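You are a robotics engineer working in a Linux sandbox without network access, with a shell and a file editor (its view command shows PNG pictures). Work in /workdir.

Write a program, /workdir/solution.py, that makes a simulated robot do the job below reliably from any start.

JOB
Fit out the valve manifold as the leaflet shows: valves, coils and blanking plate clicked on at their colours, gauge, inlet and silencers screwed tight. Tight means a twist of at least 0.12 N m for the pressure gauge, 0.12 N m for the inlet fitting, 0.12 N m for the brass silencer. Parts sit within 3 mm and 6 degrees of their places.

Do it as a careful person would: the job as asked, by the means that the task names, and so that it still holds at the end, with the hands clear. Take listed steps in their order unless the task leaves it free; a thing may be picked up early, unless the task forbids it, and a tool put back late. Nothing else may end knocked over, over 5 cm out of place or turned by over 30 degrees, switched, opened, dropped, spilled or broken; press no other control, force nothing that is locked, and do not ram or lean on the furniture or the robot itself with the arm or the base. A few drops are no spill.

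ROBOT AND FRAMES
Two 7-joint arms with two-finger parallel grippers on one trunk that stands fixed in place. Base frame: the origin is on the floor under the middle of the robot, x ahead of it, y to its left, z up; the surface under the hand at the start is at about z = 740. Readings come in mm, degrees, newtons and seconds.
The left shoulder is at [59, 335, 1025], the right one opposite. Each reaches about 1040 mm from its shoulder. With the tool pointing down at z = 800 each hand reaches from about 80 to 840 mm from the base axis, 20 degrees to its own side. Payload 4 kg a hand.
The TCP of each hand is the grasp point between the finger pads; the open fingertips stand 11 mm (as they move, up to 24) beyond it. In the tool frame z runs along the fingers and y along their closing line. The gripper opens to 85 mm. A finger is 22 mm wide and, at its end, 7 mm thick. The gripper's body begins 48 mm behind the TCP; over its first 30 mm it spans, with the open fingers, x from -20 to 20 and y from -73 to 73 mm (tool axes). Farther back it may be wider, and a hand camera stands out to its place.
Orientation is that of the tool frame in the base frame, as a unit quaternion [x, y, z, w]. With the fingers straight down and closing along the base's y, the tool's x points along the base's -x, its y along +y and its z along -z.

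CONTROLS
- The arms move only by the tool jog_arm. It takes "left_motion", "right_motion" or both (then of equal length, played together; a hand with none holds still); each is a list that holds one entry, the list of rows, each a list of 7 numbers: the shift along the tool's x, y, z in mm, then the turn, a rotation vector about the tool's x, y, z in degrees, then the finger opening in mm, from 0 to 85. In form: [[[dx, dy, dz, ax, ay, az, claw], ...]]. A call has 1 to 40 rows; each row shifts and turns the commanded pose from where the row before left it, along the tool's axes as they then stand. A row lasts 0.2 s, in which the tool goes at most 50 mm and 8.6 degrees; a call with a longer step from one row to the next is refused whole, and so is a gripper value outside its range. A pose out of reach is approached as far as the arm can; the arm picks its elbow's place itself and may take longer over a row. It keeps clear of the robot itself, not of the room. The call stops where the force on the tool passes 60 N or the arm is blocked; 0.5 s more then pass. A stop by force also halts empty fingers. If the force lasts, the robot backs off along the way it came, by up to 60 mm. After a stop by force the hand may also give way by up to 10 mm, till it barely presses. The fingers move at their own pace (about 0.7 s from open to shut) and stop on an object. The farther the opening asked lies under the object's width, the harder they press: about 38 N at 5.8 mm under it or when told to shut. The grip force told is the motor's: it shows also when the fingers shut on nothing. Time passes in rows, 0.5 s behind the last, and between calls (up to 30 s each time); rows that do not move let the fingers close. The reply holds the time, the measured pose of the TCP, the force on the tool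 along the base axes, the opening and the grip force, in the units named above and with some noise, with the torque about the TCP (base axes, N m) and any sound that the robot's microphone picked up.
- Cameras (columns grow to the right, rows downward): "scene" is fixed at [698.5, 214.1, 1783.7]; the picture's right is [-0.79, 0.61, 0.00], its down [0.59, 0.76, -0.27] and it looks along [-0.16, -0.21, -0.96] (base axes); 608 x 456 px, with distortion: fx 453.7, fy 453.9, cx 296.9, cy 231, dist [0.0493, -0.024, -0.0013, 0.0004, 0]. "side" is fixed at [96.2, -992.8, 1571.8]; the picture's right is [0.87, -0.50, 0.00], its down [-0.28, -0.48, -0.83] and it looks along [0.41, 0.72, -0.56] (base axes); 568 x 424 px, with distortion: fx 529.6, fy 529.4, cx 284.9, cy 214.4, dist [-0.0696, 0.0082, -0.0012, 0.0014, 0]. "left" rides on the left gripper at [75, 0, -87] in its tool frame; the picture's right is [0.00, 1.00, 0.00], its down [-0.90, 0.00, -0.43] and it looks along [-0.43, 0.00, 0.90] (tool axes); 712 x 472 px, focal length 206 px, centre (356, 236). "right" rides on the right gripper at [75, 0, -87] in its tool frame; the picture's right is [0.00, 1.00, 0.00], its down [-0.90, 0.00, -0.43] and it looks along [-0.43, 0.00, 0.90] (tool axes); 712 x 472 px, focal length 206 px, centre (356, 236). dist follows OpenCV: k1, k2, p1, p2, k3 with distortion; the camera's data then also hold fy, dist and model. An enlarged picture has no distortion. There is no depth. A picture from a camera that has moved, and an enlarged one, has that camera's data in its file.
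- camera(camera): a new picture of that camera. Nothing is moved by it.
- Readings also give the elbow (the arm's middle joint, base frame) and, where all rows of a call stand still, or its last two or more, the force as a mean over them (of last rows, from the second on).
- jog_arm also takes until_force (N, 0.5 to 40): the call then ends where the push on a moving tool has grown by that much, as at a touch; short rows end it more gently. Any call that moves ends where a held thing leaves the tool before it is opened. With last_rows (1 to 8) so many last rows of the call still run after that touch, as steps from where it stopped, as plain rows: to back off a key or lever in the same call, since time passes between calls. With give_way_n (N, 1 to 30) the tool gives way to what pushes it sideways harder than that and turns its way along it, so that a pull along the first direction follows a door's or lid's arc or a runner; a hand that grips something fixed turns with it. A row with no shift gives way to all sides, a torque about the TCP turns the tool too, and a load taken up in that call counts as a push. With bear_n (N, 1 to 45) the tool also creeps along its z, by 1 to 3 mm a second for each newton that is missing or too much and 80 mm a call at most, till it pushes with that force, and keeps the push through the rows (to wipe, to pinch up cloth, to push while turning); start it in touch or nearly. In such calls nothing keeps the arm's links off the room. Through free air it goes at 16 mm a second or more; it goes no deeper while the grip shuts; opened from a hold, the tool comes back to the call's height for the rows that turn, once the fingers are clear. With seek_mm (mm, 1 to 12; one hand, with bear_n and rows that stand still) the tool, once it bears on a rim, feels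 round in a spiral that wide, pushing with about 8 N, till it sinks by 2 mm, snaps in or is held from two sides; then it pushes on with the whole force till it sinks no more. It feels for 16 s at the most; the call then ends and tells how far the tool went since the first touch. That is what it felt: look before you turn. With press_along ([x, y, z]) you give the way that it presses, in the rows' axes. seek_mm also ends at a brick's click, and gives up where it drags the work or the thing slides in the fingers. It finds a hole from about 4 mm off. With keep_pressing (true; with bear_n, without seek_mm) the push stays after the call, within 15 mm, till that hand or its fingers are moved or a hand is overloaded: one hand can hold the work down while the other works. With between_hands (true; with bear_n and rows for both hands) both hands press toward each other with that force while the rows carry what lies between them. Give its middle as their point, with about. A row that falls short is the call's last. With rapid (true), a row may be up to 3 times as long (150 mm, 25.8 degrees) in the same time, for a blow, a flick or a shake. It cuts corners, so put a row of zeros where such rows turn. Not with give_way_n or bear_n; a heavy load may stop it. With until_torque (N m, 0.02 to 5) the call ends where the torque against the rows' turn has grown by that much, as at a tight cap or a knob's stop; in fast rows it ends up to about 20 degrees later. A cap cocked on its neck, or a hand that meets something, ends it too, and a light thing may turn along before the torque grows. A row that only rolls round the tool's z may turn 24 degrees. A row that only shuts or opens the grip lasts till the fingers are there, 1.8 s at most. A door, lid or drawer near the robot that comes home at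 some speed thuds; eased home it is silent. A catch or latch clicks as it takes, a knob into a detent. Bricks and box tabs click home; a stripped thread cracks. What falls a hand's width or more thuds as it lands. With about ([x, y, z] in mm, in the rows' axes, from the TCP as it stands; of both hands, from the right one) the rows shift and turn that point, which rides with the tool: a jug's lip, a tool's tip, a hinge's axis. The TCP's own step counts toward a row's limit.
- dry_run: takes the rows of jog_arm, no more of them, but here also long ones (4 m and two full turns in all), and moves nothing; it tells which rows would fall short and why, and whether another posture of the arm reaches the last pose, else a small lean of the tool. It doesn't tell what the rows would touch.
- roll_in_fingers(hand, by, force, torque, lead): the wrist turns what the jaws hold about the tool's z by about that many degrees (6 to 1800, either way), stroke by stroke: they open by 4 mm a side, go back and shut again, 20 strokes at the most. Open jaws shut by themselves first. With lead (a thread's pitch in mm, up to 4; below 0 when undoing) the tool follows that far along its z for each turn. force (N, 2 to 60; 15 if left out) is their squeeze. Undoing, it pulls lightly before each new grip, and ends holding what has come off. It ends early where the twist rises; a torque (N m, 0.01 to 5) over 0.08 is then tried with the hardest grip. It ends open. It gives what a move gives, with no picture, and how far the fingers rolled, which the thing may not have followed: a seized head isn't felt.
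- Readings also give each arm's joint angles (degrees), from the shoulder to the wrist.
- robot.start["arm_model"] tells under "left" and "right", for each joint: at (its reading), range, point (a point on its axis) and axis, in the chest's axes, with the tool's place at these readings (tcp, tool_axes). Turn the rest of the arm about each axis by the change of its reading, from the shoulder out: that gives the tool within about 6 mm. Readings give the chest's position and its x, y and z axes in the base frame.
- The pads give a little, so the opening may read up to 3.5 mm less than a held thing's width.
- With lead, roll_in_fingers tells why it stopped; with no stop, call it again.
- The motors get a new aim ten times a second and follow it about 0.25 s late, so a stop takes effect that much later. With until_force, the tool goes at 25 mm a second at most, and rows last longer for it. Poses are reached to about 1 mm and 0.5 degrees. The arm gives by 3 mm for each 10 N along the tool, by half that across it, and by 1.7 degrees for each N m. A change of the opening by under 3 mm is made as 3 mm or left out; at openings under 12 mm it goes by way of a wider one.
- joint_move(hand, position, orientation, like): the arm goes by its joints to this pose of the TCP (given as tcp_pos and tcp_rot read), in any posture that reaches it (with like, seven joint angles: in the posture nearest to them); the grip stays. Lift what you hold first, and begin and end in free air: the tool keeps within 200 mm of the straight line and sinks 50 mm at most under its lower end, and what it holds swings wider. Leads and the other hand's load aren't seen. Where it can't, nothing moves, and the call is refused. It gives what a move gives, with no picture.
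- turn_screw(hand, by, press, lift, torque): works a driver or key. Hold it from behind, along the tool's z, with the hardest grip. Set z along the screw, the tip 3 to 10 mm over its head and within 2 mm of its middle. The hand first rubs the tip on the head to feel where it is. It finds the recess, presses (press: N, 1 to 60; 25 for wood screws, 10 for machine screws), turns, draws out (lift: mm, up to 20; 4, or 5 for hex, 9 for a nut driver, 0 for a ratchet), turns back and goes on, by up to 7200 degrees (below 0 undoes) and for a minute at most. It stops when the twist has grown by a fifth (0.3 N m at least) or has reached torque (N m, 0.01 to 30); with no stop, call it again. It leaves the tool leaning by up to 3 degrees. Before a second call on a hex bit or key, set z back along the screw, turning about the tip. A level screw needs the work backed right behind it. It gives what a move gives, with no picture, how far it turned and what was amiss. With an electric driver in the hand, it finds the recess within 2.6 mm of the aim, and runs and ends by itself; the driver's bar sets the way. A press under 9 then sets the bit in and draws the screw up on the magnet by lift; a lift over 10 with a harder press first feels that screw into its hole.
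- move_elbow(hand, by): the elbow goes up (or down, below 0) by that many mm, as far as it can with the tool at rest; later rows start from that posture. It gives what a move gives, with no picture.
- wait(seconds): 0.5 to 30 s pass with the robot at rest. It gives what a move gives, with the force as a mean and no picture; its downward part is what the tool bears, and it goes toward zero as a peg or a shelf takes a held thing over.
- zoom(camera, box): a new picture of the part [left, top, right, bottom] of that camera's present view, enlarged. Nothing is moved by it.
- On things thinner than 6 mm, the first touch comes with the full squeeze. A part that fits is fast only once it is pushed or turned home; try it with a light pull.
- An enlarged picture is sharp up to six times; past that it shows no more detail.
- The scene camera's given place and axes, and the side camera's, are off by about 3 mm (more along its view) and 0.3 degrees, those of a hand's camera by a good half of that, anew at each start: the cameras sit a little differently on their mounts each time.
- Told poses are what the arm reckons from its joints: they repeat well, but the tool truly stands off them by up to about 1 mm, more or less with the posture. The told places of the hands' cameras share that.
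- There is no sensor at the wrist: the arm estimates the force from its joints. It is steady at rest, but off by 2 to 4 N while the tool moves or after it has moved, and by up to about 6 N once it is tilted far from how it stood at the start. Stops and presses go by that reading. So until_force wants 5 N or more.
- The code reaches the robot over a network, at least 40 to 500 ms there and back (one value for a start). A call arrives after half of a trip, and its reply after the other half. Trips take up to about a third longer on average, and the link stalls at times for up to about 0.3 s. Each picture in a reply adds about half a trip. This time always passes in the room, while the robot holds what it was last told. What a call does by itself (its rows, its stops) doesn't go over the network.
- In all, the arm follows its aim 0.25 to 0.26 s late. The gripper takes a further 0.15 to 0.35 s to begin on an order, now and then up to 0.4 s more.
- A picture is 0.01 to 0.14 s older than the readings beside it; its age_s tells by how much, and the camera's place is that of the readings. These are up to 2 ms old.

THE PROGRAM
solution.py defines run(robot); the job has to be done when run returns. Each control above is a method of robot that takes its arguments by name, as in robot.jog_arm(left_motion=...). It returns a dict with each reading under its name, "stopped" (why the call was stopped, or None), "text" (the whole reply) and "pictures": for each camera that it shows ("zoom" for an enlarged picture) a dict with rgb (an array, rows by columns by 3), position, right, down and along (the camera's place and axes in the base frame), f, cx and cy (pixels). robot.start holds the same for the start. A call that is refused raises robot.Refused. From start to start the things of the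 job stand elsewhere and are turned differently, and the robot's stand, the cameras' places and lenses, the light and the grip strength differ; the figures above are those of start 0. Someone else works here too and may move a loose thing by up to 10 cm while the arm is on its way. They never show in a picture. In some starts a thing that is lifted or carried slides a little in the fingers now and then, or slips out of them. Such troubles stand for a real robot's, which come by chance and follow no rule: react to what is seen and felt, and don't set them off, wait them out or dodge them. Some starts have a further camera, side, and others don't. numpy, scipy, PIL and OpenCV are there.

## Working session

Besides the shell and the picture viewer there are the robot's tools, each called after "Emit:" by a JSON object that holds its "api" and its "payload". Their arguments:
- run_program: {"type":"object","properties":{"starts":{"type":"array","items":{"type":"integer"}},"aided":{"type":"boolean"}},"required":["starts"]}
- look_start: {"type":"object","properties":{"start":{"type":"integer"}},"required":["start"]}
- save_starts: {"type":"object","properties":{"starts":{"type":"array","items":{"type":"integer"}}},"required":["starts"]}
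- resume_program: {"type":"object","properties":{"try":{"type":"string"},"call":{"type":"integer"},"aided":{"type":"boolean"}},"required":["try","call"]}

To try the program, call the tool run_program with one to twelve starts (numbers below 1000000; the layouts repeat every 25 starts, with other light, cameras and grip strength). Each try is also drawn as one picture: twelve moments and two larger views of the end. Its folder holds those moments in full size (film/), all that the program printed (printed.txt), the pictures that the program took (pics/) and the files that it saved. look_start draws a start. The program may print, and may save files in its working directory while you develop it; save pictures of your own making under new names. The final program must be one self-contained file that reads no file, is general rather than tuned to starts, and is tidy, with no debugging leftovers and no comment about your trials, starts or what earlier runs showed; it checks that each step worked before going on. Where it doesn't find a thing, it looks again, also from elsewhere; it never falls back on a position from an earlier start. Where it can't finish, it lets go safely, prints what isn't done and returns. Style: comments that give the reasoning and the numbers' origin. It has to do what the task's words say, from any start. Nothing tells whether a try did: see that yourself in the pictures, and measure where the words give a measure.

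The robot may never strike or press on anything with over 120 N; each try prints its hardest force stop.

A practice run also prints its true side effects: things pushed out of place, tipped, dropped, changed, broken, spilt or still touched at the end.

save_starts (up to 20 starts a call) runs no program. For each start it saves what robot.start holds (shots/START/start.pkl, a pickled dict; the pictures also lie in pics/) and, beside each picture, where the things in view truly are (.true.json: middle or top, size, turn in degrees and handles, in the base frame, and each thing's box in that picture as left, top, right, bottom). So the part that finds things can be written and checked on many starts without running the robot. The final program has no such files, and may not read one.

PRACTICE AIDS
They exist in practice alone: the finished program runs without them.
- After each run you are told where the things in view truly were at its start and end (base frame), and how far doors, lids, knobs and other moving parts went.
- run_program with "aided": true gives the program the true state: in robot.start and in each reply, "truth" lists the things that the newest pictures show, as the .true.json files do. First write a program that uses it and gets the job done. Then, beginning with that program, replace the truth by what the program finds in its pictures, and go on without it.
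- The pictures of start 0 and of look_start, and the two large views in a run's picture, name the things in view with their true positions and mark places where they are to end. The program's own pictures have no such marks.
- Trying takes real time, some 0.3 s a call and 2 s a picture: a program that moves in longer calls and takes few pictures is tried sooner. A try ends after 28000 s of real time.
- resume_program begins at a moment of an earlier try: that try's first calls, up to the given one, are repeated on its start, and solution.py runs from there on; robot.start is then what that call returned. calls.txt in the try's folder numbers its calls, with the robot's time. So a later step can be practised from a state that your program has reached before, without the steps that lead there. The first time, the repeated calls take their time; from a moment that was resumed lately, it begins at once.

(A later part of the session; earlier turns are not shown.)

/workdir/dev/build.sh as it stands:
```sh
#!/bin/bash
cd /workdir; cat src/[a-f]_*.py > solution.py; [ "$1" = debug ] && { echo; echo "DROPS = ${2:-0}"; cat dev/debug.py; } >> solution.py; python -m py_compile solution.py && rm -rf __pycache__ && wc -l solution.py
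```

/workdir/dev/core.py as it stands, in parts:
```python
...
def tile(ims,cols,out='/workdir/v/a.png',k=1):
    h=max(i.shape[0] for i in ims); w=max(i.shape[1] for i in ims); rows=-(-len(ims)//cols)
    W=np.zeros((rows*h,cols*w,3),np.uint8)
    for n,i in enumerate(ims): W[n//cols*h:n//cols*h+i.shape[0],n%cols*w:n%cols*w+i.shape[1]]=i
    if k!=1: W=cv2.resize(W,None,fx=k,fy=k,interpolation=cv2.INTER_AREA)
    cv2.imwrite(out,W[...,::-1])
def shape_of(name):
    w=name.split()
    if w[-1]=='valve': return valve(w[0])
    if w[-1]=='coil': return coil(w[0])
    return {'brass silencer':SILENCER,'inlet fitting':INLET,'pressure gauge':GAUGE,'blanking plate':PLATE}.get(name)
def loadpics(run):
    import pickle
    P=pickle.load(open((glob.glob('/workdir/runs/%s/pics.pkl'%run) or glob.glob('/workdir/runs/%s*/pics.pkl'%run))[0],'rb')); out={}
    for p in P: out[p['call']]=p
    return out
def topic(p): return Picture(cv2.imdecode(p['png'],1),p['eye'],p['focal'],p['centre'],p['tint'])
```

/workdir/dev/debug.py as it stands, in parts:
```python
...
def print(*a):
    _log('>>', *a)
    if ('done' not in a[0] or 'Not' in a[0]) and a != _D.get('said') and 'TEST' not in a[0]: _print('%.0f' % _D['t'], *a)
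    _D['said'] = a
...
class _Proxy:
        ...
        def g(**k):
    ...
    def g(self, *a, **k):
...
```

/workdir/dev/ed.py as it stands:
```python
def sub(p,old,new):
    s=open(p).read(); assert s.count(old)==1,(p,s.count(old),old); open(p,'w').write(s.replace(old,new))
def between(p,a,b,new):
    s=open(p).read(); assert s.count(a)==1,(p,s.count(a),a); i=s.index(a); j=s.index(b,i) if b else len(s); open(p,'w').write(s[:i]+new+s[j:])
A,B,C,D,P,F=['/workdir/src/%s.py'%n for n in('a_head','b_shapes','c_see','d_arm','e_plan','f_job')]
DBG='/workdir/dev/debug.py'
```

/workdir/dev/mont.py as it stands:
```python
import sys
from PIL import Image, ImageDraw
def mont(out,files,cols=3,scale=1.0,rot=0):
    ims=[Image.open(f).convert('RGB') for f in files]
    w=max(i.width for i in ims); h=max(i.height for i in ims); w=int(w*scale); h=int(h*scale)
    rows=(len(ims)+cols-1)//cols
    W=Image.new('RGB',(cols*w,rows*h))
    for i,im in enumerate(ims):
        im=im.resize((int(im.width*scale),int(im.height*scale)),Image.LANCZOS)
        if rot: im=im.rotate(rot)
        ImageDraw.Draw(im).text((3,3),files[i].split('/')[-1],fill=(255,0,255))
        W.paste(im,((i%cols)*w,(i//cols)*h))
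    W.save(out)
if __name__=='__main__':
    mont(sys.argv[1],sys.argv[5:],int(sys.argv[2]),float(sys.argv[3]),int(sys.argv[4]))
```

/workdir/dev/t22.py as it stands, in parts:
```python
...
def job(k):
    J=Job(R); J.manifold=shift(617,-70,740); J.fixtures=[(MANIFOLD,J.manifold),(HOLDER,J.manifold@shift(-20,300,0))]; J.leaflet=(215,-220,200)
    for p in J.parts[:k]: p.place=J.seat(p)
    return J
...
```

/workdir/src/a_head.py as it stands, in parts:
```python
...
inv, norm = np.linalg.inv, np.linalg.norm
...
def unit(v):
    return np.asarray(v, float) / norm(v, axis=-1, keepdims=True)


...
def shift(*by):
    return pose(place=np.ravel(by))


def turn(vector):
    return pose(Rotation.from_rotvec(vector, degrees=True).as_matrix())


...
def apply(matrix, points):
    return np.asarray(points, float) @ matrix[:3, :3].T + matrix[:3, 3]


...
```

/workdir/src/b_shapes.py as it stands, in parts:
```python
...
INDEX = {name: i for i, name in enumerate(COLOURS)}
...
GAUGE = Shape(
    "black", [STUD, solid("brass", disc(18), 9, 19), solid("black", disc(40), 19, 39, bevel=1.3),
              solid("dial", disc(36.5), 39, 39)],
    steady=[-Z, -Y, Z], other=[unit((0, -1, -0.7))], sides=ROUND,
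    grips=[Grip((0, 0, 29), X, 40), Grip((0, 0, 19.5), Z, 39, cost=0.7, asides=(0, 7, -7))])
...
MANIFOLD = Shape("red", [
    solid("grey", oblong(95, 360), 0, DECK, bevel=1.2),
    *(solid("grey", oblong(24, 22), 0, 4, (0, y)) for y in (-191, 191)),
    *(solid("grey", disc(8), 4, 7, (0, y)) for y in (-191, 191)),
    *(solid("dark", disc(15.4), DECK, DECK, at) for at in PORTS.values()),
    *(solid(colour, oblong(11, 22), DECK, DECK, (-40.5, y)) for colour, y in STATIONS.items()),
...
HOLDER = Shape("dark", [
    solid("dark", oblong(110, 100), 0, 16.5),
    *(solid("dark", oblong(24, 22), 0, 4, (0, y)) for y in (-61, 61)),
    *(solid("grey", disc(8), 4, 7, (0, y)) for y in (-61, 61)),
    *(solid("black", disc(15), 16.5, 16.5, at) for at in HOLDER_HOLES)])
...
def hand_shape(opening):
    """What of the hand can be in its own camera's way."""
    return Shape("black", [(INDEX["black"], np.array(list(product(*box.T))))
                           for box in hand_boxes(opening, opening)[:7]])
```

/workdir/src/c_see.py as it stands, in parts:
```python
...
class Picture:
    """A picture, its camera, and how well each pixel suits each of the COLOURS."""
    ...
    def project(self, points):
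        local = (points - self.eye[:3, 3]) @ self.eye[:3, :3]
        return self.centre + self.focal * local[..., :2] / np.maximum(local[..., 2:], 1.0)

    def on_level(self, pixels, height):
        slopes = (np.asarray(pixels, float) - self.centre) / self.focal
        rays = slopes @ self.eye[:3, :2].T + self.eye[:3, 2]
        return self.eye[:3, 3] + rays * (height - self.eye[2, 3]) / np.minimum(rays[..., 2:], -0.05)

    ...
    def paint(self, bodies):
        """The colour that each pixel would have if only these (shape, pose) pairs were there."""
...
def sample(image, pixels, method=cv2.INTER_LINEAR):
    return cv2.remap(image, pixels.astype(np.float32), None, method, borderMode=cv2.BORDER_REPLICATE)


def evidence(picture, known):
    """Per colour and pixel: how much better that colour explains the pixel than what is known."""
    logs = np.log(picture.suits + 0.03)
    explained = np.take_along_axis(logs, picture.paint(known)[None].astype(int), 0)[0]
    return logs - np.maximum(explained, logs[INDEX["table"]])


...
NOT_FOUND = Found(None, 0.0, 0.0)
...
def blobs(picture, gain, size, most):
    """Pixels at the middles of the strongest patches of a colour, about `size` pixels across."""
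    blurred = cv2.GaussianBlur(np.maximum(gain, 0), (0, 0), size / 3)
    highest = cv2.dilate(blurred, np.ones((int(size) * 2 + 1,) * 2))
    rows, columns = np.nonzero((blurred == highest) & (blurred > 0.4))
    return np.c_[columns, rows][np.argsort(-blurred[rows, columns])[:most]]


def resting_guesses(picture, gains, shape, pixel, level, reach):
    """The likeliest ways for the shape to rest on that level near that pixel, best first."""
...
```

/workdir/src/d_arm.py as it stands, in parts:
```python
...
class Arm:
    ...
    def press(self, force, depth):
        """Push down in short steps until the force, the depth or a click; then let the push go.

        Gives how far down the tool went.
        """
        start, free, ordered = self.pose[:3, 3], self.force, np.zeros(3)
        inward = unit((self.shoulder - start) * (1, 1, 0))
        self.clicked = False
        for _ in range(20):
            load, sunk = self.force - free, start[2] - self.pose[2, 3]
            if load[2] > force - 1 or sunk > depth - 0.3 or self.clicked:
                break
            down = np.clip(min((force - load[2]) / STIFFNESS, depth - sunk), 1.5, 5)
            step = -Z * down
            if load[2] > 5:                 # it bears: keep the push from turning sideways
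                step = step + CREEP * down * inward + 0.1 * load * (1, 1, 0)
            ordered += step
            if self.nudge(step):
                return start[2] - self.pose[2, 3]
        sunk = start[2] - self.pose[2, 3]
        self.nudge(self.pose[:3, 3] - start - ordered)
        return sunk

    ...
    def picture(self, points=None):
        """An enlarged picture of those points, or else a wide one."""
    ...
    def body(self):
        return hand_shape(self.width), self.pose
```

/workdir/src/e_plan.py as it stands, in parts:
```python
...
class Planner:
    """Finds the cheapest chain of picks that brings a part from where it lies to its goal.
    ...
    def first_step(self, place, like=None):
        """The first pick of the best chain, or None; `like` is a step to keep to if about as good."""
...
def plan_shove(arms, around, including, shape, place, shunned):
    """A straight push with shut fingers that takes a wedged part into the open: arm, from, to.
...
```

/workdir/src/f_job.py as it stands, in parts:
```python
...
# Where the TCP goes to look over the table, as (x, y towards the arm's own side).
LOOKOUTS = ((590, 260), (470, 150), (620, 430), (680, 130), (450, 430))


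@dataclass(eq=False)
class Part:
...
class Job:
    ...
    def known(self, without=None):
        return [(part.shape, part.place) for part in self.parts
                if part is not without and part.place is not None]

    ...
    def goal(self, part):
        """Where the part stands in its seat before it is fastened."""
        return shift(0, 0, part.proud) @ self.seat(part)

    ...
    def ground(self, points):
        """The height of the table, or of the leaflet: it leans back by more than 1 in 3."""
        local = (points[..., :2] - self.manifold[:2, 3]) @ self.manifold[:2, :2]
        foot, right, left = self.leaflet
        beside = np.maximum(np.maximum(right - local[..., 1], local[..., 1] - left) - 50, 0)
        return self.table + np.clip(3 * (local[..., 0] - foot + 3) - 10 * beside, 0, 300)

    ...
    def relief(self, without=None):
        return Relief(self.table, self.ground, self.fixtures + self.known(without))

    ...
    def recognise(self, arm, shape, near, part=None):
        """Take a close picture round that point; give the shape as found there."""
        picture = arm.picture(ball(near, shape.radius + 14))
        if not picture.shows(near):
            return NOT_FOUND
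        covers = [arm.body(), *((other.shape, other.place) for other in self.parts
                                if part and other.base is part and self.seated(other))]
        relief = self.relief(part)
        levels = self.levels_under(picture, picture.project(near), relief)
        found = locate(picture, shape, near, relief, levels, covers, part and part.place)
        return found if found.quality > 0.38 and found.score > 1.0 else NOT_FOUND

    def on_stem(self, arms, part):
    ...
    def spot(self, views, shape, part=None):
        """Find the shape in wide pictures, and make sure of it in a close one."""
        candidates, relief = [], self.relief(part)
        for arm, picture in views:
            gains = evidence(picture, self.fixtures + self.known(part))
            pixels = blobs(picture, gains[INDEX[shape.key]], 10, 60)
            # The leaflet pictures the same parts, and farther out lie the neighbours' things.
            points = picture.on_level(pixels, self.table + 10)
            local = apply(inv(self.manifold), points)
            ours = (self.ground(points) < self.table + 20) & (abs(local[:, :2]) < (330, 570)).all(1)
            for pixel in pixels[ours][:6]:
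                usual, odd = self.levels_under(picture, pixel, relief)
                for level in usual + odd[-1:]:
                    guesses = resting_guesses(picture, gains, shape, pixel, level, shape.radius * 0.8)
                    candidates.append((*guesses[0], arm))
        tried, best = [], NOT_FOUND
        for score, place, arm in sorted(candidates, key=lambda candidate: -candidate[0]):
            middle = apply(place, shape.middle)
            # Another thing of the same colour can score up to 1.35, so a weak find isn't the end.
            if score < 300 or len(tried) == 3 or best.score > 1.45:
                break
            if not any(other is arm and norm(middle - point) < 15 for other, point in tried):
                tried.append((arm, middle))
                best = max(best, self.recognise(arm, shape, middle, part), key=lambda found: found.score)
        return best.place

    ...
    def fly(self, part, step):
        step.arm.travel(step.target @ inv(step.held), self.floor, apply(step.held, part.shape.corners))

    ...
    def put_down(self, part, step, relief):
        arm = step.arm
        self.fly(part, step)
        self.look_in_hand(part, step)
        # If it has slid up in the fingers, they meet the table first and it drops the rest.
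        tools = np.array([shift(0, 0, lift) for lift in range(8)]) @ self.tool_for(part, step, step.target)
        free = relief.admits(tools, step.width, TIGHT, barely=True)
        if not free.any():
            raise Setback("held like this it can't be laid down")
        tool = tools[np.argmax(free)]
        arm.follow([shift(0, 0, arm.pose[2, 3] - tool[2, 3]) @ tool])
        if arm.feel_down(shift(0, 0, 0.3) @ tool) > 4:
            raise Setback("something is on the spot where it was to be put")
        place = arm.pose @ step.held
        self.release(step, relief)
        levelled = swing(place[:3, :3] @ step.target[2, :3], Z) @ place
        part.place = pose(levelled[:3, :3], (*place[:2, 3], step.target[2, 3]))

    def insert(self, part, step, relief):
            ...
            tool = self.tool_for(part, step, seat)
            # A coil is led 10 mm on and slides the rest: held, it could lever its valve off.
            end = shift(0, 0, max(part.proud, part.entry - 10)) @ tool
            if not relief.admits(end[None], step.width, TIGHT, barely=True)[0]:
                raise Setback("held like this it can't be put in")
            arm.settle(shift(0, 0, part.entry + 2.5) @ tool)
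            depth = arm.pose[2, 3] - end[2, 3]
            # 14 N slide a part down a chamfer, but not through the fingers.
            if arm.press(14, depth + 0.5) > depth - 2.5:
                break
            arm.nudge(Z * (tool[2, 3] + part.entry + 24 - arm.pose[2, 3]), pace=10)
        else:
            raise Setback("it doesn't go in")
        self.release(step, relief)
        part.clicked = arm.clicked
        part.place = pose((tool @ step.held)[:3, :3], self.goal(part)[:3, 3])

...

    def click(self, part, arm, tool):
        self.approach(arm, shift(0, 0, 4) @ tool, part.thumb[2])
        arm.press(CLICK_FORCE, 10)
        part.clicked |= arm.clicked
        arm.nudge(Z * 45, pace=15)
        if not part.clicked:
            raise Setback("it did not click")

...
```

View /workdir/v/a.png

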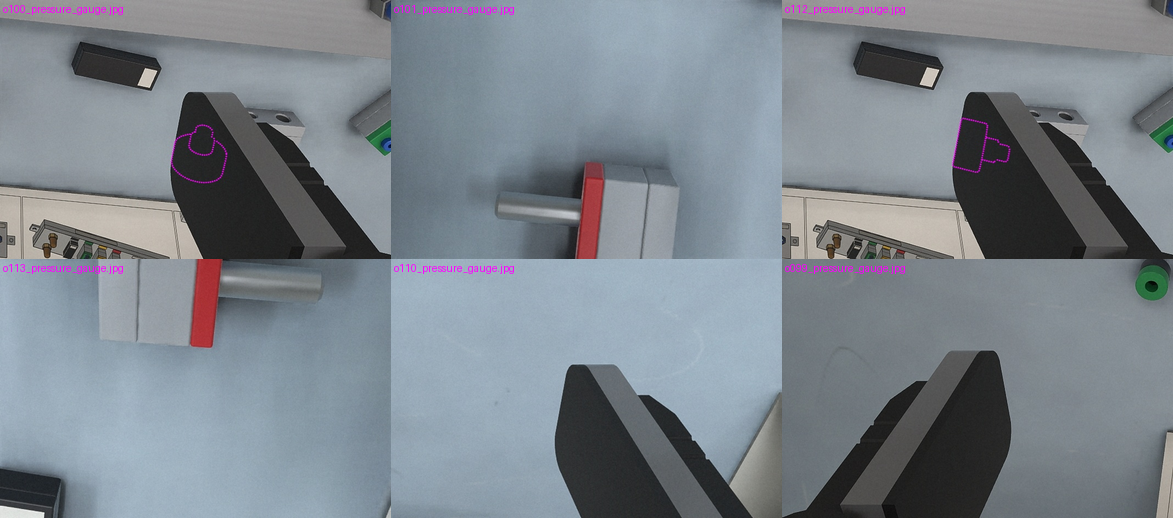

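```bash
cd /workdir; cat > /tmp/t.py <<'E'
import sys; sys.path.insert(0,'/workdir/dev')
from core import *
P=loadpics('026_start6'); ims=[]
def masked(p):
    pic=topic(p); m=pic.paint([(hand_shape(p['width']),p['tool'])])>0; im=pic.rgb.copy(); im[m]=im[m]//2+np.uint8((100,0,0)); return cv2.resize(im,(712,472))
wides=[c for c in sorted(P) if 383<c<407 and not P[c].get('locate')]
print(wides,[P[c]['focal'] for c in wides])
for c in wides[:3]+[407]: ims.append(masked(P[c]))
L=P[407]['locate']; known=[({'manifold':MANIFOLD,'holder':HOLDER}.get(n) or shape_of(n),pl) for n,pl in L['known']]
for c in wides:
    pic=topic(P[c]); g=evidence(pic,known); px=pic.project(np.array((523,149,790.)))
    b=blobs(pic,g[INDEX['black']],10,60); d=norm(b-px,axis=1); print(c,px,len(b),d.argmin(),d.min(),[round(s) for s,_ in resting_guesses(pic,g,GAUGE,b[d.argmin()],768,22)][:3], pic.on_level(b[:10],750)[:,:2].round().tolist())
tile(ims,2,k=0.8)
E
python /tmp/t.py
```

```text
[389, 390, 404, 405] [349.8, 349.8, 349.8, 349.8]
389 [264.77 222.01] 19 9 205.52175292685416 [3348, 3294, 2799] [[815.0, 520.0], [894.0, 95.0], [840.0, -164.0], [837.0, -102.0], [859.0, 35.0], [841.0, -18.0], [884.0, 147.0], [846.0, -189.0], [821.0, 199.0], [804.0, 137.0]]
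390 [749.31 159.71] 53 37 74.67515148619134 [-277, -388, -569] [[896.0, -89.0], [583.0, -692.0], [807.0, -584.0], [631.0, -693.0], [817.0, -528.0], [656.0, -741.0], [607.0, -757.0], [668.0, -581.0], [509.0, -581.0], [376.0, -580.0]]
404 [359.74 347.6 ] 5 4 13.876387596574299 [271, -1130, -1173] [[168.0, -118.0], [761.0, 338.0], [716.0, -87.0], [799.0, 686.0], [516.0, 146.0]]
405 [587.09 371.16] 18 11 9.395895721487769 [976, -132, -347] [[170.0, 119.0], [173.0, 93.0], [454.0, -581.0], [770.0, -347.0], [717.0, 98.0], [776.0, -396.0], [798.0, -580.0], [690.0, -579.0], [742.0, -579.0], [639.0, -579.0]]
```

View /workdir/v/a.png

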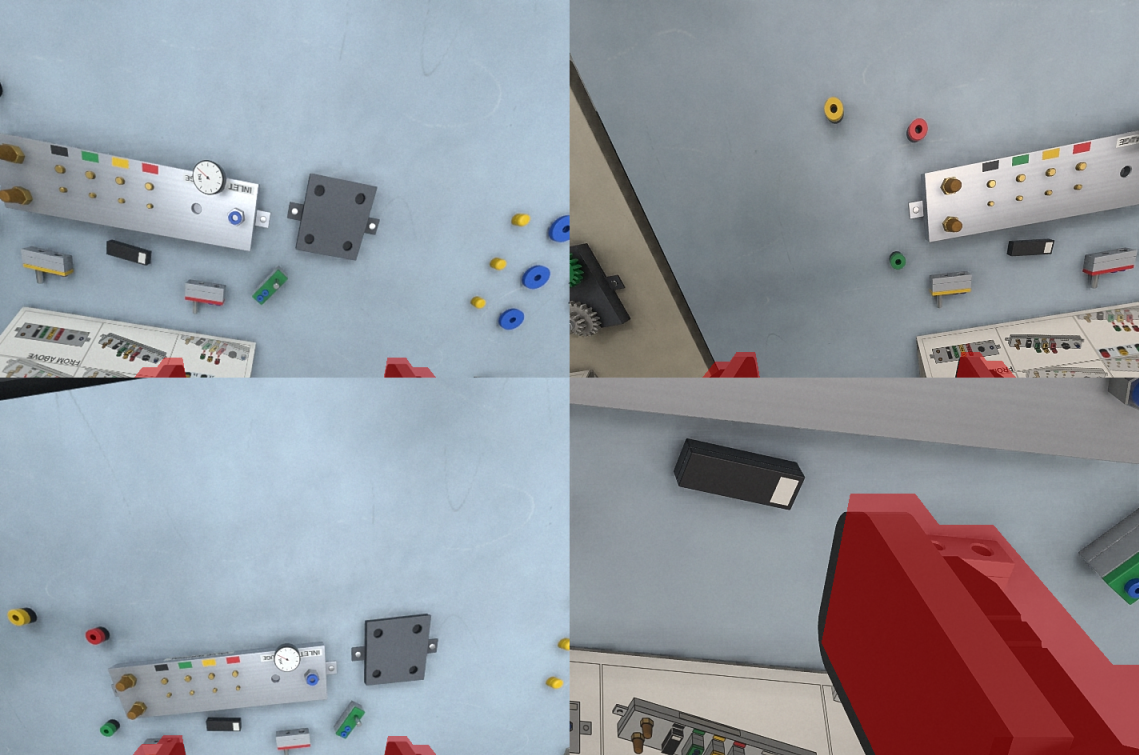

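```bash
cd /workdir; python - <<'E'
import sys; sys.path.insert(0,'dev')
from ed import *
sub(F,"gains = evidence(picture, self.fixtures + self.known(part))","gains = evidence(picture, [*relief.bodies, arm.body()])")
sub(F,'''            # The leaflet pictures the same parts, and farther out lie the neighbours' things.
            points = picture.on_level(pixels, self.table + 10)
            local = apply(inv(self.manifold), points)
            ours = (self.ground(points) < self.table + 20) & (abs(local[:, :2]) < (330, 570)).all(1)
''','''            points = picture.on_level(pixels, self.table + 10)
            local = apply(inv(self.manifold), points)[:, :2]
            # The leaflet pictures the same parts, so it is left out too.
            ours = ((local > AREA[0]) & (local < AREA[1])).all(1) & (self.ground(points) < self.table + 20)
''')
sub(F,'''LOOKOUTS = (''','''LOOKOUTS = (''')
sub(F,'''(450, 430))
''','''(450, 430))
# Where to search, in the manifold's frame: farther out the table ends, or other jobs' things lie.
AREA = ((-380, -570), (330, 570))
''')
sub(F,'''        return found if found.quality > 0.38 and found.score > 1.0 else NOT_FOUND
''','''        # What is mostly behind a finger has too little outline left to be judged by.
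        hidden = sample(picture.paint([arm.body()]), picture.project(apply(found.place, shape.corners))[None])
        return found if found.quality > 0.38 and found.score > 1.0 and np.mean(hidden > 0) < 0.5 else NOT_FOUND
''')
sub(F,"if arm.press(14, depth + 0.5) > depth - 2.5:","if arm.press(14, depth + 0.5) > depth - 2.5 or arm.clicked:")
E
awk 'length>110{print FILENAME": "FNR": "length}' src/*.py
cat > /tmp/t.py <<'E'
import sys,pickle; sys.path.insert(0,'/workdir/dev')
from t22 import *
J=job(9); p=J.parts[9]; rel=J.relief(p); pl=Planner(J.arms,rel,p.shape,J.goal(p),[])
for x in (200,230,260,290,320,350,800,830,860):
    print(x,[''.join('.+'[pl.first_step(shift(x,y,740)@turn(Z*yaw)@p.shape.rests[1]) is not None] for yaw in (0,45,90,135,180,270)) for y in (-600,-450,-300,-150,0,150,300,450)])
# share hidden among true finds
H=[]
for d in sorted(glob.glob('/workdir/runs/02[3-9]*')):
    for q in pickle.load(open(d+'/pics.pkl','rb')):
        L=q.get('locate')
        if not L or L['name']=='holder' or L['found'][1]<.38 or L['found'][2]<1: continue
        sh=shape_of(L['name']); e=min([norm(apply(L['found'][0],sh.middle)-t['centre']) for t in q['truth'] if t['name']==L['name']],default=999)
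        pic=Picture.__new__(Picture); pic.rgb=np.zeros((472,712,3),np.uint8); pic.eye,pic.focal,pic.centre=q['eye'],q['focal'],q['centre']
        h=np.mean(sample(pic.paint([(hand_shape(q['width']),q['tool'])]),pic.project(apply(L['found'][0],sh.corners))[None])>0)
        if h>0.2: H.append((round(float(h),2),int(e),L['name'],d[-12:],q['call']))
print(sorted(H)[:12],len(H),[h for h in H if h[1]<8 and h[0]>=.5])
E
python /tmp/t.py
```

```text
src/f_job.py: 138: 111
200 ['++++++', '++++++', '++++++', '++++++', '++++++', '++++++', '++++++', '++++++']
230 ['++++++', '++++++', '++++++', '++++++', '++++++', '++++++', '++++++', '++++++']
260 ['++++++', '++++++', '++++++', '++++++', '++++++', '++++++', '++++++', '++++++']
290 ['++++++', '++++++', '++++++', '++++++', '++++++', '++++++', '++++++', '++++++']
320 ['++++++', '++++++', '++++++', '++++++', '++++++', '++++++', '++++++', '++++++']
350 ['++++++', '++++++', '++++++', '++++++', '++++++', '++++++', '++++++', '++++++']
800 ['++++++', '++++++', '++++++', '++++++', '++++++', '++++++', '++++++', '++++++']
830 ['++++++', '++++++', '......', '......', '......', '......', '++++++', '++++++']
860 ['++++++', '++++++', '......', '......', '......', '......', '++++++', '++++++']
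[(0.42, 10, 'red coil', 's/026_start7', 831), (0.73, 186, 'pressure gauge', 's/026_start6', 1695), (0.73, 189, 'pressure gauge', 's/026_start6', 670), (0.73, 195, 'pressure gauge', 's/026_start6', 610), (0.73, 198, 'pressure gauge', 's/026_start6', 523), (0.73, 198, 'pressure gauge', 's/026_start6', 639), (0.73, 199, 'pressure gauge', 's/026_start6', 436), (0.73, 199, 'pressure gauge', 's/026_start6', 756), (0.73, 205, 'pressure gauge', 's/026_start6', 1079), (0.84, 54, 'green coil', 's/024_start9', 1092), (0.85, 54, 'green coil', 's/024_start9', 1093), (0.89, 194, 'pressure gauge', 's/026_start6', 1428)] 21 []
```

```bash
cd /workdir; python - <<'E'
import sys; sys.path.insert(0,'dev')
from ed import *
sub(F,'''        # What is mostly behind a finger has too little outline left to be judged by.
        hidden = sample(picture.paint([arm.body()]), picture.project(apply(found.place, shape.corners))[None])
        return found if found.quality > 0.38 and found.score > 1.0 and np.mean(hidden > 0) < 0.5 else NOT_FOUND
''','''        # What is mostly behind a finger has too little outline left to be judged by.
        pixels = picture.project(apply(found.place, shape.corners))
        hidden = np.mean(sample(picture.paint([arm.body()]), pixels[None]) > 0)
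        return found if found.quality > 0.38 and found.score > 1.0 and hidden < 0.5 else NOT_FOUND
''')
sub(D,'''        inward = unit((self.shoulder - start) * (1, 1, 0))
        self.clicked = False
''','''        inward = unit((self.shoulder - start) * (1, 1, 0))
''')
sub(F,'''        self.fly(part, step)
        seat = self.seat(part)
''','''        self.fly(part, step)
        seat, arm.clicked = self.seat(part), False
''')
sub(F,'''    def click(self, part, arm, tool):
''','''    def click(self, part, arm, tool):
        arm.clicked = False
''')
E
for a in "026_start11 195 300" "026_start11 735 760" "026_start10 245 268" "026_start100 205 240" "026_start10 1860 1880"; do python dev/lg.py $a 1 | grep -v -E "^[0-9]+ #[0-9]+ (survey|let_go)" | cut -c1-175 | tail -7; done
```

```text
262 #127 -> right w 24.2 16 final tool [550.4 -117.5 794.5] z[71 8 -70] x[-70 -8 -71] to [598.8 -134.2 792.6] z[-21 77 -61] x[-16 59 79]
272 #134 dry right : (row 9: joint 5, 7 at its end ; short by 1.0 mm and 4.0 degrees; another posture of the arm reaches the last pose)
272 #135 dry right : (row 9: joint 5, 7 at its end ; short by 2.0 mm and 7.0 degrees; another posture of the arm reaches the last pose)
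272 #136 dry right : (row 9: joint 5, 7 at its end ; short by 3.0 mm and 13.0 degrees; another posture of the arm reaches the last pose)
280 #140 -> [594.9 -117.9 789.9] z[0 0 100] x[-97 -26 0] held [-13.8 0.1 31.6] z[79 0 -61] x[0 -100 0] ERR [0.9 -0.9 -1.6] truth tilt 1 yaw -15.0 q0.60/1.19 o033
280 #140 fit base q0.57 [-0. -0.3 -0.2]
294 #153 -> near [594.2 -117. 784.4] [594.3 -118.8 762.7] z[0 0 100] x[-97 -26 0] ERR [1.3 -0.8 -0.8] truth tilt 0 yaw -15.0 q0.69/1.49 o034
== 026_start11
756 #300 -> near [599.8 171.3 784.4] None NONE q0.10/0.67 o064
756 #300 >> inlet fitting: it is no longer where it was
258 #123 -> near [519.4 -240.6 753. ] [519.5 -240.9 740.1] z[0 0 100] x[100 2 0] ERR [0.5 -0.9 0.1] truth tilt 0 yaw 19.0 q0.96/1.71 o034
258 #124 -> near [625.1 -366.5 753. ] [625.4 -366.5 740. ] z[0 0 100] x[100 6 0] ERR [0.4 -0.5 -0. ] truth tilt 0 yaw -122.0 q0.78/1.58 o035
258 #125 -> near [771.1 -185.4 748. ] [773. -186.1 739.7] z[0 0 100] x[-73 -68 0] ERR [0. 0.9 -0.3] truth tilt 0 yaw 133.0 q0.86/1.81 o036
258 #126 -> near [675.7 355.2 759.5] [676.3 354.6 740.1] z[0 0 100] x[100 4 0] ERR [0.3 0.6 0.6] truth tilt 0 yaw -153.0 q0.72/1.58 o037
258 #127 -> near [433.7 -21.6 751. ] [430.4 -5.6 750.8] z[13 -99 0] x[99 13 0] ERR [0.6 -1. -0.2] truth tilt 90 yaw -83.0 q0.69/1.48 o038
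258 #128 -> near [431.4 -210. 761.5] [429.9 -209.2 740. ] z[0 0 100] x[100 1 0] ERR [0.9 -0.2 0.5] truth tilt 0 yaw 150.0 q0.55/1.16 o039
258 #128 -> right w 24.2 16 final tool [432. -210.3 774.3] z[-11 6 -99] x[-86 49 13] to [641.5 -219.7 797.4] z[11 7 -99] x[86 50 13]
== 026_start100
206 #91 -> near [459.3 79.5 750.4] [438.6 71.2 753.1] z[88 46 -14] x[-46 89 0] ERR [-2.5 -2. 0.1] truth tilt 98 yaw -58.0 q0.58/1.33 o027
206 #91 -> left w 24.2 16 final tool [466.9 85.9 766.7] z[-63 -33 -70] x[62 32 -71] to [643.6 -200.6 792.7] z[0 -79 -61] x[0 -61 79]
223 #100 -> [642.5 -219.6 791.3] z[1 2 100] x[100 0 -1] held [-10.3 0.9 31.8] z[78 -1 -62] x[-1 -100 0] ERR [-0.3 -1.1 -1.2] truth tilt 1 yaw 150.0 q0.63/1.32 o028
223 #100 fit base q0.58 [-0.7 0.2 -0. ]
237 #107 >> rear silencer: held like this it can't be put in
== 026_start10
1877 #689 -> near [650.5 -54. 751.2] None NONE q0.32/1.01 o154
1877 #689 >> green valve: it is no longer where it was
== 026_start100
1863 #949 >> red coil: it did not click
1870 #953 -> [634.3 -40.8 799. ] z[0 0 100] x[100 0 0] ERR [0.3 -0.8 1. ] truth tilt 0 yaw -91.0 q0.59
```

```bash
cd /workdir; dev/build.sh debug 2
```

```text
1776 solution.py
```

Emit:
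{"api": "run_program", "payload": {"starts": [6,7,12,5], "aided": true}}

```text
start 6: the program ran to its end; ended at 2378 s after 1051 calls; force stops 0; side effects: none; picture: runs/027_start6/film.png
truly, at the start (base frame, mm): inlet fitting middle [469.0, 151.0, 751.0], turned -55.0 degrees; pressure gauge middle [611.0, 367.0, 759.0], turned 122.0 degrees; brass silencer middle [530.0, 410.0, 750.0], turned -114.0 degrees; brass silencer middle [472.0, 324.0, 750.0], turned -125.0 degrees; red valve middle [716.0, 142.0, 751.0], turned -12.0 degrees; yellow valve middle [707.0, -117.0, 751.0], turned -16.0 degrees; green valve middle [668.0, 249.0, 769.0], turned 56.0 degrees; blanking plate middle [656.0, 14.0, 748.0], turned 173.0 degrees; red coil middle [466.0, -154.0, 753.0], turned 46.0 degrees; yellow coil middle [424.0, -259.0, 753.0], turned 70.0 degrees; green coil middle [637.0, -200.0, 753.0], turned -17.0 degrees; leaflet middle [886.0, 30.0, 873.0], turned -90.0 degrees; rod end middle [497.0, 615.0, 748.0], turned -90.0 degrees
truly, at the end (base frame, mm): inlet fitting middle [567.0, 185.0, 776.0], turned -46.0 degrees; pressure gauge middle [567.0, 125.0, 779.0], turned -53.0 degrees; brass silencer middle [541.0, -118.0, 781.0], turned -106.0 degrees; brass silencer middle [593.0, -118.0, 781.0], turned 165.0 degrees; red valve middle [567.0, 60.0, 797.0], turned -90.0 degrees; yellow valve middle [567.0, 20.0, 797.0], turned -90.0 degrees; green valve middle [567.0, -20.0, 797.0], turned -90.0 degrees; blanking plate middle [567.0, -60.0, 776.0], turned -90.0 degrees; red coil middle [584.0, 60.0, 811.0], turned 151.0 degrees; yellow coil middle [584.0, 20.0, 811.0], turned -73.0 degrees; green coil middle [584.0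, -20.0, 811.0], turned 21.0 degrees; rod end middle [497.0, 615.0, 748.0], turned -90.0 degrees; rod end middle [567.0, 615.0, 748.0], turned -90.0 degrees; blue cap middle [497.0, 690.0, 745.0], turned -90.0 degrees; green gear shaft middle [547.0, -717.0, 788.0], turned -90.0 degrees; rod end middle [637.0, 615.0, 748.0], turned -90.0 degrees
360 front silencer: the fingers did not close on it
548 front silencer: it is not in its seat
728 inlet fitting: it slipped out of the fingers
1714 green valve: it slipped out of the fingers
2378 The manifold is fitted out.
t 2378 calls 1051 pics 227 cpu 505

start 7: the program ran to its end; ended at 2332 s after 1083 calls; force stops 0; side effects: none; picture: runs/027_start7/film.png
truly, at the start (base frame, mm): inlet fitting middle [526.0, -165.0, 751.0], turned -7.0 degrees; pressure gauge middle [618.0, 243.0, 759.0], turned -146.0 degrees; brass silencer middle [465.0, 137.0, 750.0], turned -27.0 degrees; brass silencer middle [578.0, 89.0, 750.0], turned -115.0 degrees; red valve middle [700.0, -50.0, 751.0], turned 142.0 degrees; yellow valve middle [778.0, -230.0, 751.0], turned 9.0 degrees; green valve middle [709.0, 111.0, 751.0], turned 120.0 degrees; blanking plate middle [757.0, -135.0, 748.0], turned 74.0 degrees; red coil middle [685.0, -352.0, 753.0], turned 77.0 degrees; yellow coil middle [512.0, -253.0, 753.0], turned -77.0 degrees; green coil middle [681.0, -401.0, 753.0], turned 17.0 degrees
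truly, at the end (base frame, mm): inlet fitting middle [617.0, 35.0, 776.0], turned 15.0 degrees; pressure gauge middle [617.0, -25.0, 779.0], turned -14.0 degrees; brass silencer middle [591.0, -268.0, 781.0], turned -29.0 degrees; brass silencer middle [643.0, -268.0, 781.0], turned 150.0 degrees; red valve middle [617.0, -90.0, 797.0], turned -90.0 degrees; yellow valve middle [617.0, -130.0, 797.0], turned -90.0 degrees; green valve middle [617.0, -170.0, 797.0], turned -90.0 degrees; blanking plate middle [617.0, -210.0, 776.0], turned -90.0 degrees; red coil middle [634.0, -90.0, 811.0], turned -123.0 degrees; yellow coil middle [634.0, -130.0, 811.0], turned -14.0 degrees; green coil middle [634.0, -170.0, 811.0], turned 17.0 degrees; rod end middle [547.0, 465.0, 748.0], turned -90.0 degrees; blue cap middle [547.0, 540.0, 745.0], turned -90.0 degrees; rod end middle [617.0, 465.0, 748.0], turned -90.0 degrees; blue cap middle [627.0, 540.0, 745.0], turned -90.0 degrees; rod end middle [687.0, 465.0, 748.0], turned -90.0 degrees
2037 red coil: it doesn't go in
2332 The manifold is fitted out.
t 2332 calls 1083 pics 225 cpu 463

start 12: the program ran to its end; ended at 3084 s after 1233 calls; force stops 0; side effects: none; picture: runs/027_start12/film.png
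truly, at the start (base frame, mm): inlet fitting middle [644.0, 242.0, 751.0], turned -53.0 degrees; pressure gauge middle [723.0, 316.0, 759.0], turned -168.0 degrees; brass silencer middle [516.0, 400.0, 750.0], turned 146.0 degrees; brass silencer middle [409.0, 237.0, 750.0], turned 74.0 degrees; red valve middle [710.0, 95.0, 751.0], turned 165.0 degrees; yellow valve middle [727.0, -59.0, 751.0], turned 98.0 degrees; green valve middle [723.0, 192.0, 751.0], turned -1.0 degrees; blanking plate middle [725.0, 4.0, 748.0], turned -117.0 degrees; red coil middle [469.0, -175.0, 753.0], turned 39.0 degrees; yellow coil middle [407.0, -31.0, 753.0], turned -152.0 degrees; green coil middle [420.0, -322.0, 753.0], turned 153.0 degrees; rod end middle [497.0, 615.0, 748.0], turned -90.0 degrees; rod end middle [567.0, 615.0, 748.0], turned -90.0 degrees; rod end middle [637.0, 615.0, 748.0], turned -90.0 degrees; blue cap middle [497.0, 690.0, 745.0], turned -90.0 degrees; blue cap middle [577.0, 690.0, 745.0], turned -90.0 degrees
truly, at the end (base frame, mm): inlet fitting middle [567.0, 185.0, 776.0], turned -166.0 degrees; pressure gauge middle [567.0, 125.0, 779.0], turned -21.0 degrees; brass silencer middle [541.0, -118.0, 781.0], turned 30.0 degrees; brass silencer middle [593.0, -118.0, 781.0], turned -16.0 degrees; red valve middle [567.0, 60.0, 797.0], turned -90.0 degrees; yellow valve middle [567.0, 20.0, 797.0], turned -90.0 degrees; green valve middle [567.0, -20.0, 797.0], turned -90.0 degrees; blanking plate middle [567.0, -60.0, 776.0], turned -90.0 degrees; red coil middle [584.0, 60.0, 811.0], turned -32.0 degrees; yellow coil middle [584.0, 20.0, 811.0], turned 119.0 degrees; green coil middle [584.0, -20.0, 811.0], turned -76.0 degrees; rod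 end middle [497.0, 615.0, 748.0], turned -90.0 degrees; rod end middle [567.0, 615.0, 748.0], turned -90.0 degrees; blue cap middle [497.0, 690.0, 745.0], turned -90.0 degrees; green gear shaft middle [547.0, -717.0, 788.0], turned -90.0 degrees; rod end middle [637.0, 615.0, 748.0], turned -90.0 degrees
1001 inlet fitting: it slipped out of the fingers
2254 green valve: it slipped out of the fingers
3084 The manifold is fitted out.
t 3084 calls 1233 pics 289 cpu 908

start 5: the program ran to its end; ended at 2477 s after 1088 calls; force stops 0; side effects: none; picture: runs/027_start5/film.png
truly, at the start (base frame, mm): inlet fitting middle [520.0, 17.0, 751.0], turned -118.0 degrees; pressure gauge middle [702.0, 257.0, 759.0], turned 114.0 degrees; brass silencer middle [493.0, 265.0, 750.0], turned 44.0 degrees; brass silencer middle [537.0, 195.0, 750.0], turned 106.0 degrees; red valve middle [750.0, -3.0, 751.0], turned -160.0 degrees; yellow valve middle [733.0, -125.0, 751.0], turned -1.0 degrees; green valve middle [749.0, 103.0, 751.0], turned -140.0 degrees; blanking plate middle [746.0, -59.0, 748.0], turned -92.0 degrees; red coil middle [727.0, -264.0, 753.0], turned 18.0 degrees; yellow coil middle [503.0, -73.0, 753.0], turned -173.0 degrees; green coil middle [526.0, -262.0, 753.0], turned -71.0 degrees
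truly, at the end (base frame, mm): inlet fitting middle [617.0, 135.0, 776.0], turned -150.0 degrees; pressure gauge middle [617.0, 75.0, 779.0], turned -87.0 degrees; brass silencer middle [591.0, -168.0, 781.0], turned -75.0 degrees; brass silencer middle [643.0, -168.0, 781.0], turned 164.0 degrees; red valve middle [617.0, 10.0, 797.0], turned -90.0 degrees; yellow valve middle [617.0, -30.0, 797.0], turned -90.0 degrees; green valve middle [617.0, -70.0, 797.0], turned -90.0 degrees; blanking plate middle [617.0, -110.0, 776.0], turned -90.0 degrees; red coil middle [634.0, 10.0, 811.0], turned 177.0 degrees; yellow coil middle [634.0, -30.0, 811.0], turned -165.0 degrees; green coil middle [634.0, -70.0, 811.0], turned -180.0 degrees; rod end middle [547.0, 565.0, 748.0], turned -90.0 degrees; blue cap middle [547.0, 640.0, 745.0], turned -90.0 degrees; rod end middle [617.0, 565.0, 748.0], turned -90.0 degrees; blue cap middle [627.0, 640.0, 745.0], turned -90.0 degrees; rod end middle [687.0, 565.0, 748.0], turned -90.0 degrees
1046 red valve: it slipped out of the fingers
1101 red valve: there is no room to take it
1389 green valve: it slipped out of the fingers
2263 red valve: it slipped out of the fingers
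2366 red coil: it slipped out of the fingers
2477 The manifold is fitted out.
t 2477 calls 1088 pics 235 cpu 613
```

```bash
cd /workdir; python dev/lg.py 027_start5 960 1110 1 | grep -E "red_v|>>|step|->.*(left|right)|shove|jog" | cut -c1-175 | tail -12; grep -n "red valve" runs/027_start5/log.txt | grep -E "recognise" | tail -3 | cut -c1-100; ls runs/027_start5/ | grep red_valve | tr '\n' ' '; grep -c shove runs/027_start5/log.txt; python dev/lg.py 027_start5 1110 2480 0 | cut -c1-80 | grep ">>"
```

```text
1101 #363 -> no step
1101 #363 shove red valve
1101 #363 >> red valve: there is no room to take it
1101 #363 -> no step
1101 #364 -> no step
1101 #364 shove red valve
1101 #364 >> red valve: there is no room to take it
1101 #364 -> no step
1101 #365 -> no step
1101 #365 shove red valve
1101 #365 >> red valve: there is no room to take it
1101 #365 -> right w 64 16 stage tool [718.6 -124.8 767.6] z[13 3 -99] x[97 19 13] to [427.6 17.2 769. ] z[11 -7 -99] x[86 -50 13]
1754:2273.4 #969     recognise left   red valve
1765:2291.3 #974     recognise left   red valve
1801:2325.0 #994     recognise left   red valve
o001_red_valve.jpg o013_red_valve.jpg o031_red_valve.jpg o045_red_valve.jpg o058_red_valve.jpg o069_red_valve.jpg o076_red_valve.jpg o077_red_valve.jpg o078_red_valve.jpg o079_red_valve.jpg o083_red_valve.jpg o100_red_valve.jpg o109_red_valve.jpg o121_red_valve.jpg o130_red_valve.jpg o137_red_valve.jpg o141_red_valve.jpg o145_red_valve.jpg o152_red_valve.jpg o153_hand_red_valve.jpg o154_red_valve.jpg o155_hand_red_valve.jpg o156_red_valve.jpg o158_red_valve.jpg o159_red_valve.jpg o160_red_valve.jpg o161_red_valve.jpg o162_red_valve.jpg o163_hand_red_valve.jpg o164_red_valve.jpg o166_red_valve.jpg o167_red_valve.jpg o168_hand_red_valve.jpg o169_red_valve.jpg 5
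1167 #395 >> yellow valve: TEST DROP at [563.8 -49.6 817.1]
1313 #466 >> yellow valve: done
1389 #504 >> green valve: it slipped out of the fingers
1477 #541 >> green valve: it slipped out of the fingers
1588 #595 >> green valve: done
1616 #611 >> blanking plate: TEST DROP at [645.2 -136.7 844.2]
1692 #655 >> blanking plate: done
1719 #669 >> yellow coil: TEST DROP at [588.8 -13.5 841.4]
1792 #719 >> yellow coil: done
1822 #737 >> green coil: TEST DROP at [609.1 -90.1 842.3]
2023 #852 >> green coil: done
2130 #905 >> red valve: TEST DROP at [631.9 24.8 840.9]
2263 #961 >> red valve: it slipped out of the fingers
2340 #1005 >> red valve: done
2366 #1020 >> red coil: it slipped out of the fingers
2471 #1084 >> red coil: done
2477 #1088 >> The manifold is fitted out.
```

```bash
cd /workdir; python dev/mont.py v/a.png 2 0.75 0 runs/027_start5/o058_red* runs/027_start5/o069_red* runs/027_start5/o076_red* runs/027_start5/o077_red*; python dev/lg.py 027_start5 1000 1102 1 | grep -E "o0(58|69|7[0-9])|jog|step|tool" | cut -c1-190 | head -14
```

```text
1007 #325 -> right w 64 16 stage tool [760.4 2.6 763.3] z[32 21 -92] x[77 50 38] to [430.4 15.5 763.8] z[-33 19 -92] x[-80 46 38]
1019 #331 -> near [751.1 -3.4 750.6] [774.9 12.4 750.9] z[-84 -54 0] x[-54 84 0] ERR [0.6 -0.4 -0.1] truth tilt 90 yaw -160.0 q0.86/1.82 o069
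1019 #331 -> right w 64 16 stage tool [759.9 2.6 763.6] z[32 21 -92] x[78 50 38] to [430.4 15.5 763.8] z[-33 19 -92] x[-80 46 38]
1030 #337 . jog_ r 25 [734.8 2.7 844.8] F [1.9 0.2 0.2] w 35.2 STOP stopped in row 6 (right hand): the held thing left the tool; the commanded pose is now the measured one
1056 #352 -> near [731.1 -120.8 751.1] [704.3 -127.6 749.6] z[98 19 0] x[19 -98 0] ERR [-0.3 3. -1.4] truth tilt 90 yaw -1.0 q0.79/1.65 o070
1056 #353 -> near [749.2 102.1 751.1] [766.8 126. 750.7] z[-60 -80 0] x[-80 60 0] ERR [0.4 -0.2 -0.3] truth tilt 90 yaw -140.0 q0.80/1.67 o071
1056 #354 -> near [727.6 -264.3 753.1] [728.3 -264. 739.9] z[0 0 100] x[100 1 0] ERR [1.3 0. -0.1] truth tilt 0 yaw 18.0 q0.91/1.77 o072
1056 #355 -> near [502.7 -69. 753.1] [503. -69.9 739. ] z[0 0 100] x[99 16 0] ERR [-0. 3.1 -1. ] truth tilt 0 yaw -173.0 q0.79/1.58 o073
1056 #356 -> near [526.1 -262.4 753.1] [526.4 -262.1 740.2] z[0 0 100] x[100 1 0] ERR [0.4 -0.1 0.2] truth tilt 0 yaw -71.0 q0.97/1.72 o074
1056 #357 -> near [745.6 -54.2 748.1] [746.9 -57.2 737.9] z[0 0 100] x[100 -4 0] ERR [0.9 1.8 -2.1] truth tilt 0 yaw -92.0 q0.90/1.84 o075
1056 #358 -> near [766.5 -10.4 751.1] [794.6 -4.7 750.9] z[-98 -22 0] x[-22 98 0] ERR [0.3 -0.1 -0.1] truth tilt 90 yaw 176.0 q0.76/1.62 o076
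1056 #358 -> no step
1101 #363 -> near [766.3 -11.1 750.9] [794.1 -4.8 751. ] z[-98 -22 0] x[-22 98 0] ERR [-0.1 -0.2 -0. ] truth tilt 90 yaw 176.0 q0.83/1.72 o077
1101 #363 -> no step
```

View /workdir/v/a.png

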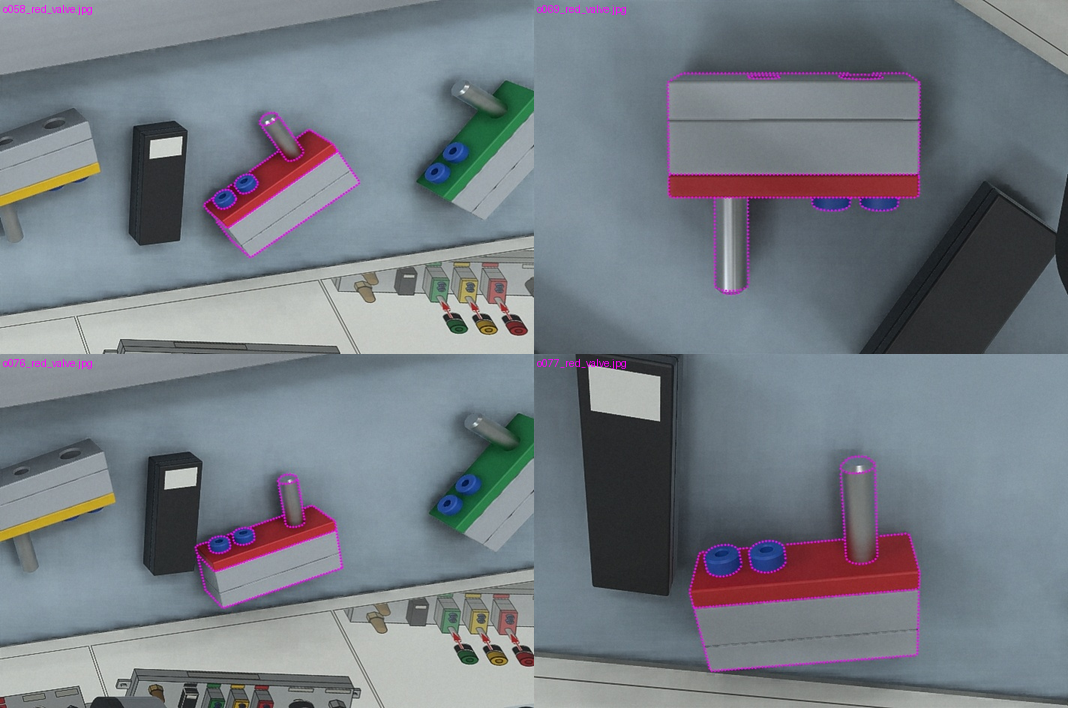

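```bash
cd /workdir; grep -h -o "\] (.*$" runs/02[5-7]*/log.txt | grep float | sed 's/np.float64//g' | sort | uniq -c | sort -rn | head -30 | tr '\n' ';'; echo
cat > dev/t32.py <<'E'
"""coverage along the leaflet foot"""
import sys,pickle,time; sys.path.insert(0,'/workdir/dev')
from t22 import *
def one(a):
    k,mx,foot=a; cv2.setNumThreads(1); rng=np.random.default_rng(k)
    J=Job(R); J.manifold=shift(mx,-70,740); J.fixtures=[(MANIFOLD,J.manifold),(HOLDER,J.manifold@shift(-20,300,0))]; J.leaflet=(foot,-220,200)
    for p in J.parts[:k]: p.place=J.seat(p)
    p=J.parts[k]; rel=J.relief(p); pl=Planner(J.arms,rel,p.shape,J.goal(p),[]); c=Counter(); bad=[]
    for n in range(40):
        r=rng.integers(len(p.shape.rests)); s=shift(0,rng.uniform(-250,120),740)@turn(Z*rng.uniform(0,360))@p.shape.rests[r]
        g=rng.uniform(0,30); s=shift(mx+foot-g-apply(s,p.shape.corners)[:,0].max(),0,0)@s; p.place=s
        if pl.first_step(s): c['step']+=1; continue
        try: plan_shove(J.arms,rel,J.relief(),p.shape,s,[]); c['shove']+=1
        except Setback: c['none']+=1; bad.append((int(r),int(g)))
    return p.name,mx,foot,dict(c),bad[:8]
if __name__=='__main__':
  with Pool(2) as pool:
    for r in pool.map(one,[(k,mx,foot) for k in (0,2,3,4,7,9) for mx,foot in((617,FOOT:=int(sys.argv[1])),)],chunksize=1): print(r)
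E
python dev/t32.py 190; python dev/t32.py 220
```

```text
      2 ] ((226.0), (-236.0), (282.0));      1 ] ((226.0), (-288.0), (216.0));      1 ] ((226.0), (-284.0), (226.0));      1 ] ((226.0), (-212.0), (258.0));      1 ] ((226.0), (-212.0), (256.0));      1 ] ((224.0), (-284.0), (220.0));      1 ] ((224.0), (-284.0), (216.0));      1 ] ((224.0), (-280.0), (222.0));      1 ] ((224.0), (-234.0), (274.0));      1 ] ((224.0), (-216.0), (264.0));      1 ] ((224.0), (-212.0), (270.0));      1 ] ((224.0), (-212.0), (256.0));      1 ] ((218.0), (-240.0), (264.0));      1 ] ((218.0), (-240.0), (262.0));      1 ] ((214.0), (-206.0), (286.0));      1 ] ((202.0), (-244.0), (268.0));      1 ] ((202.0), (-242.0), (272.0));  File "/workdir/dev/t32.py", line 18
    for r in pool.map(one,[(k,mx,foot) for k in (0,2,3,4,7,9) for mx,foot in((617,FOOT:=int(sys.argv[1])),)],chunksize=1): print(r)
                                                                                  ^^^^^^^^^^^^^^^^^^^^^^
SyntaxError: assignment expression cannot be used in a comprehension iterable expression
  File "/workdir/dev/t32.py", line 18
    for r in pool.map(one,[(k,mx,foot) for k in (0,2,3,4,7,9) for mx,foot in((617,FOOT:=int(sys.argv[1])),)],chunksize=1): print(r)
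                                                                                  ^^^^^^^^^^^^^^^^^^^^^^
SyntaxError: assignment expression cannot be used in a comprehension iterable expression
```

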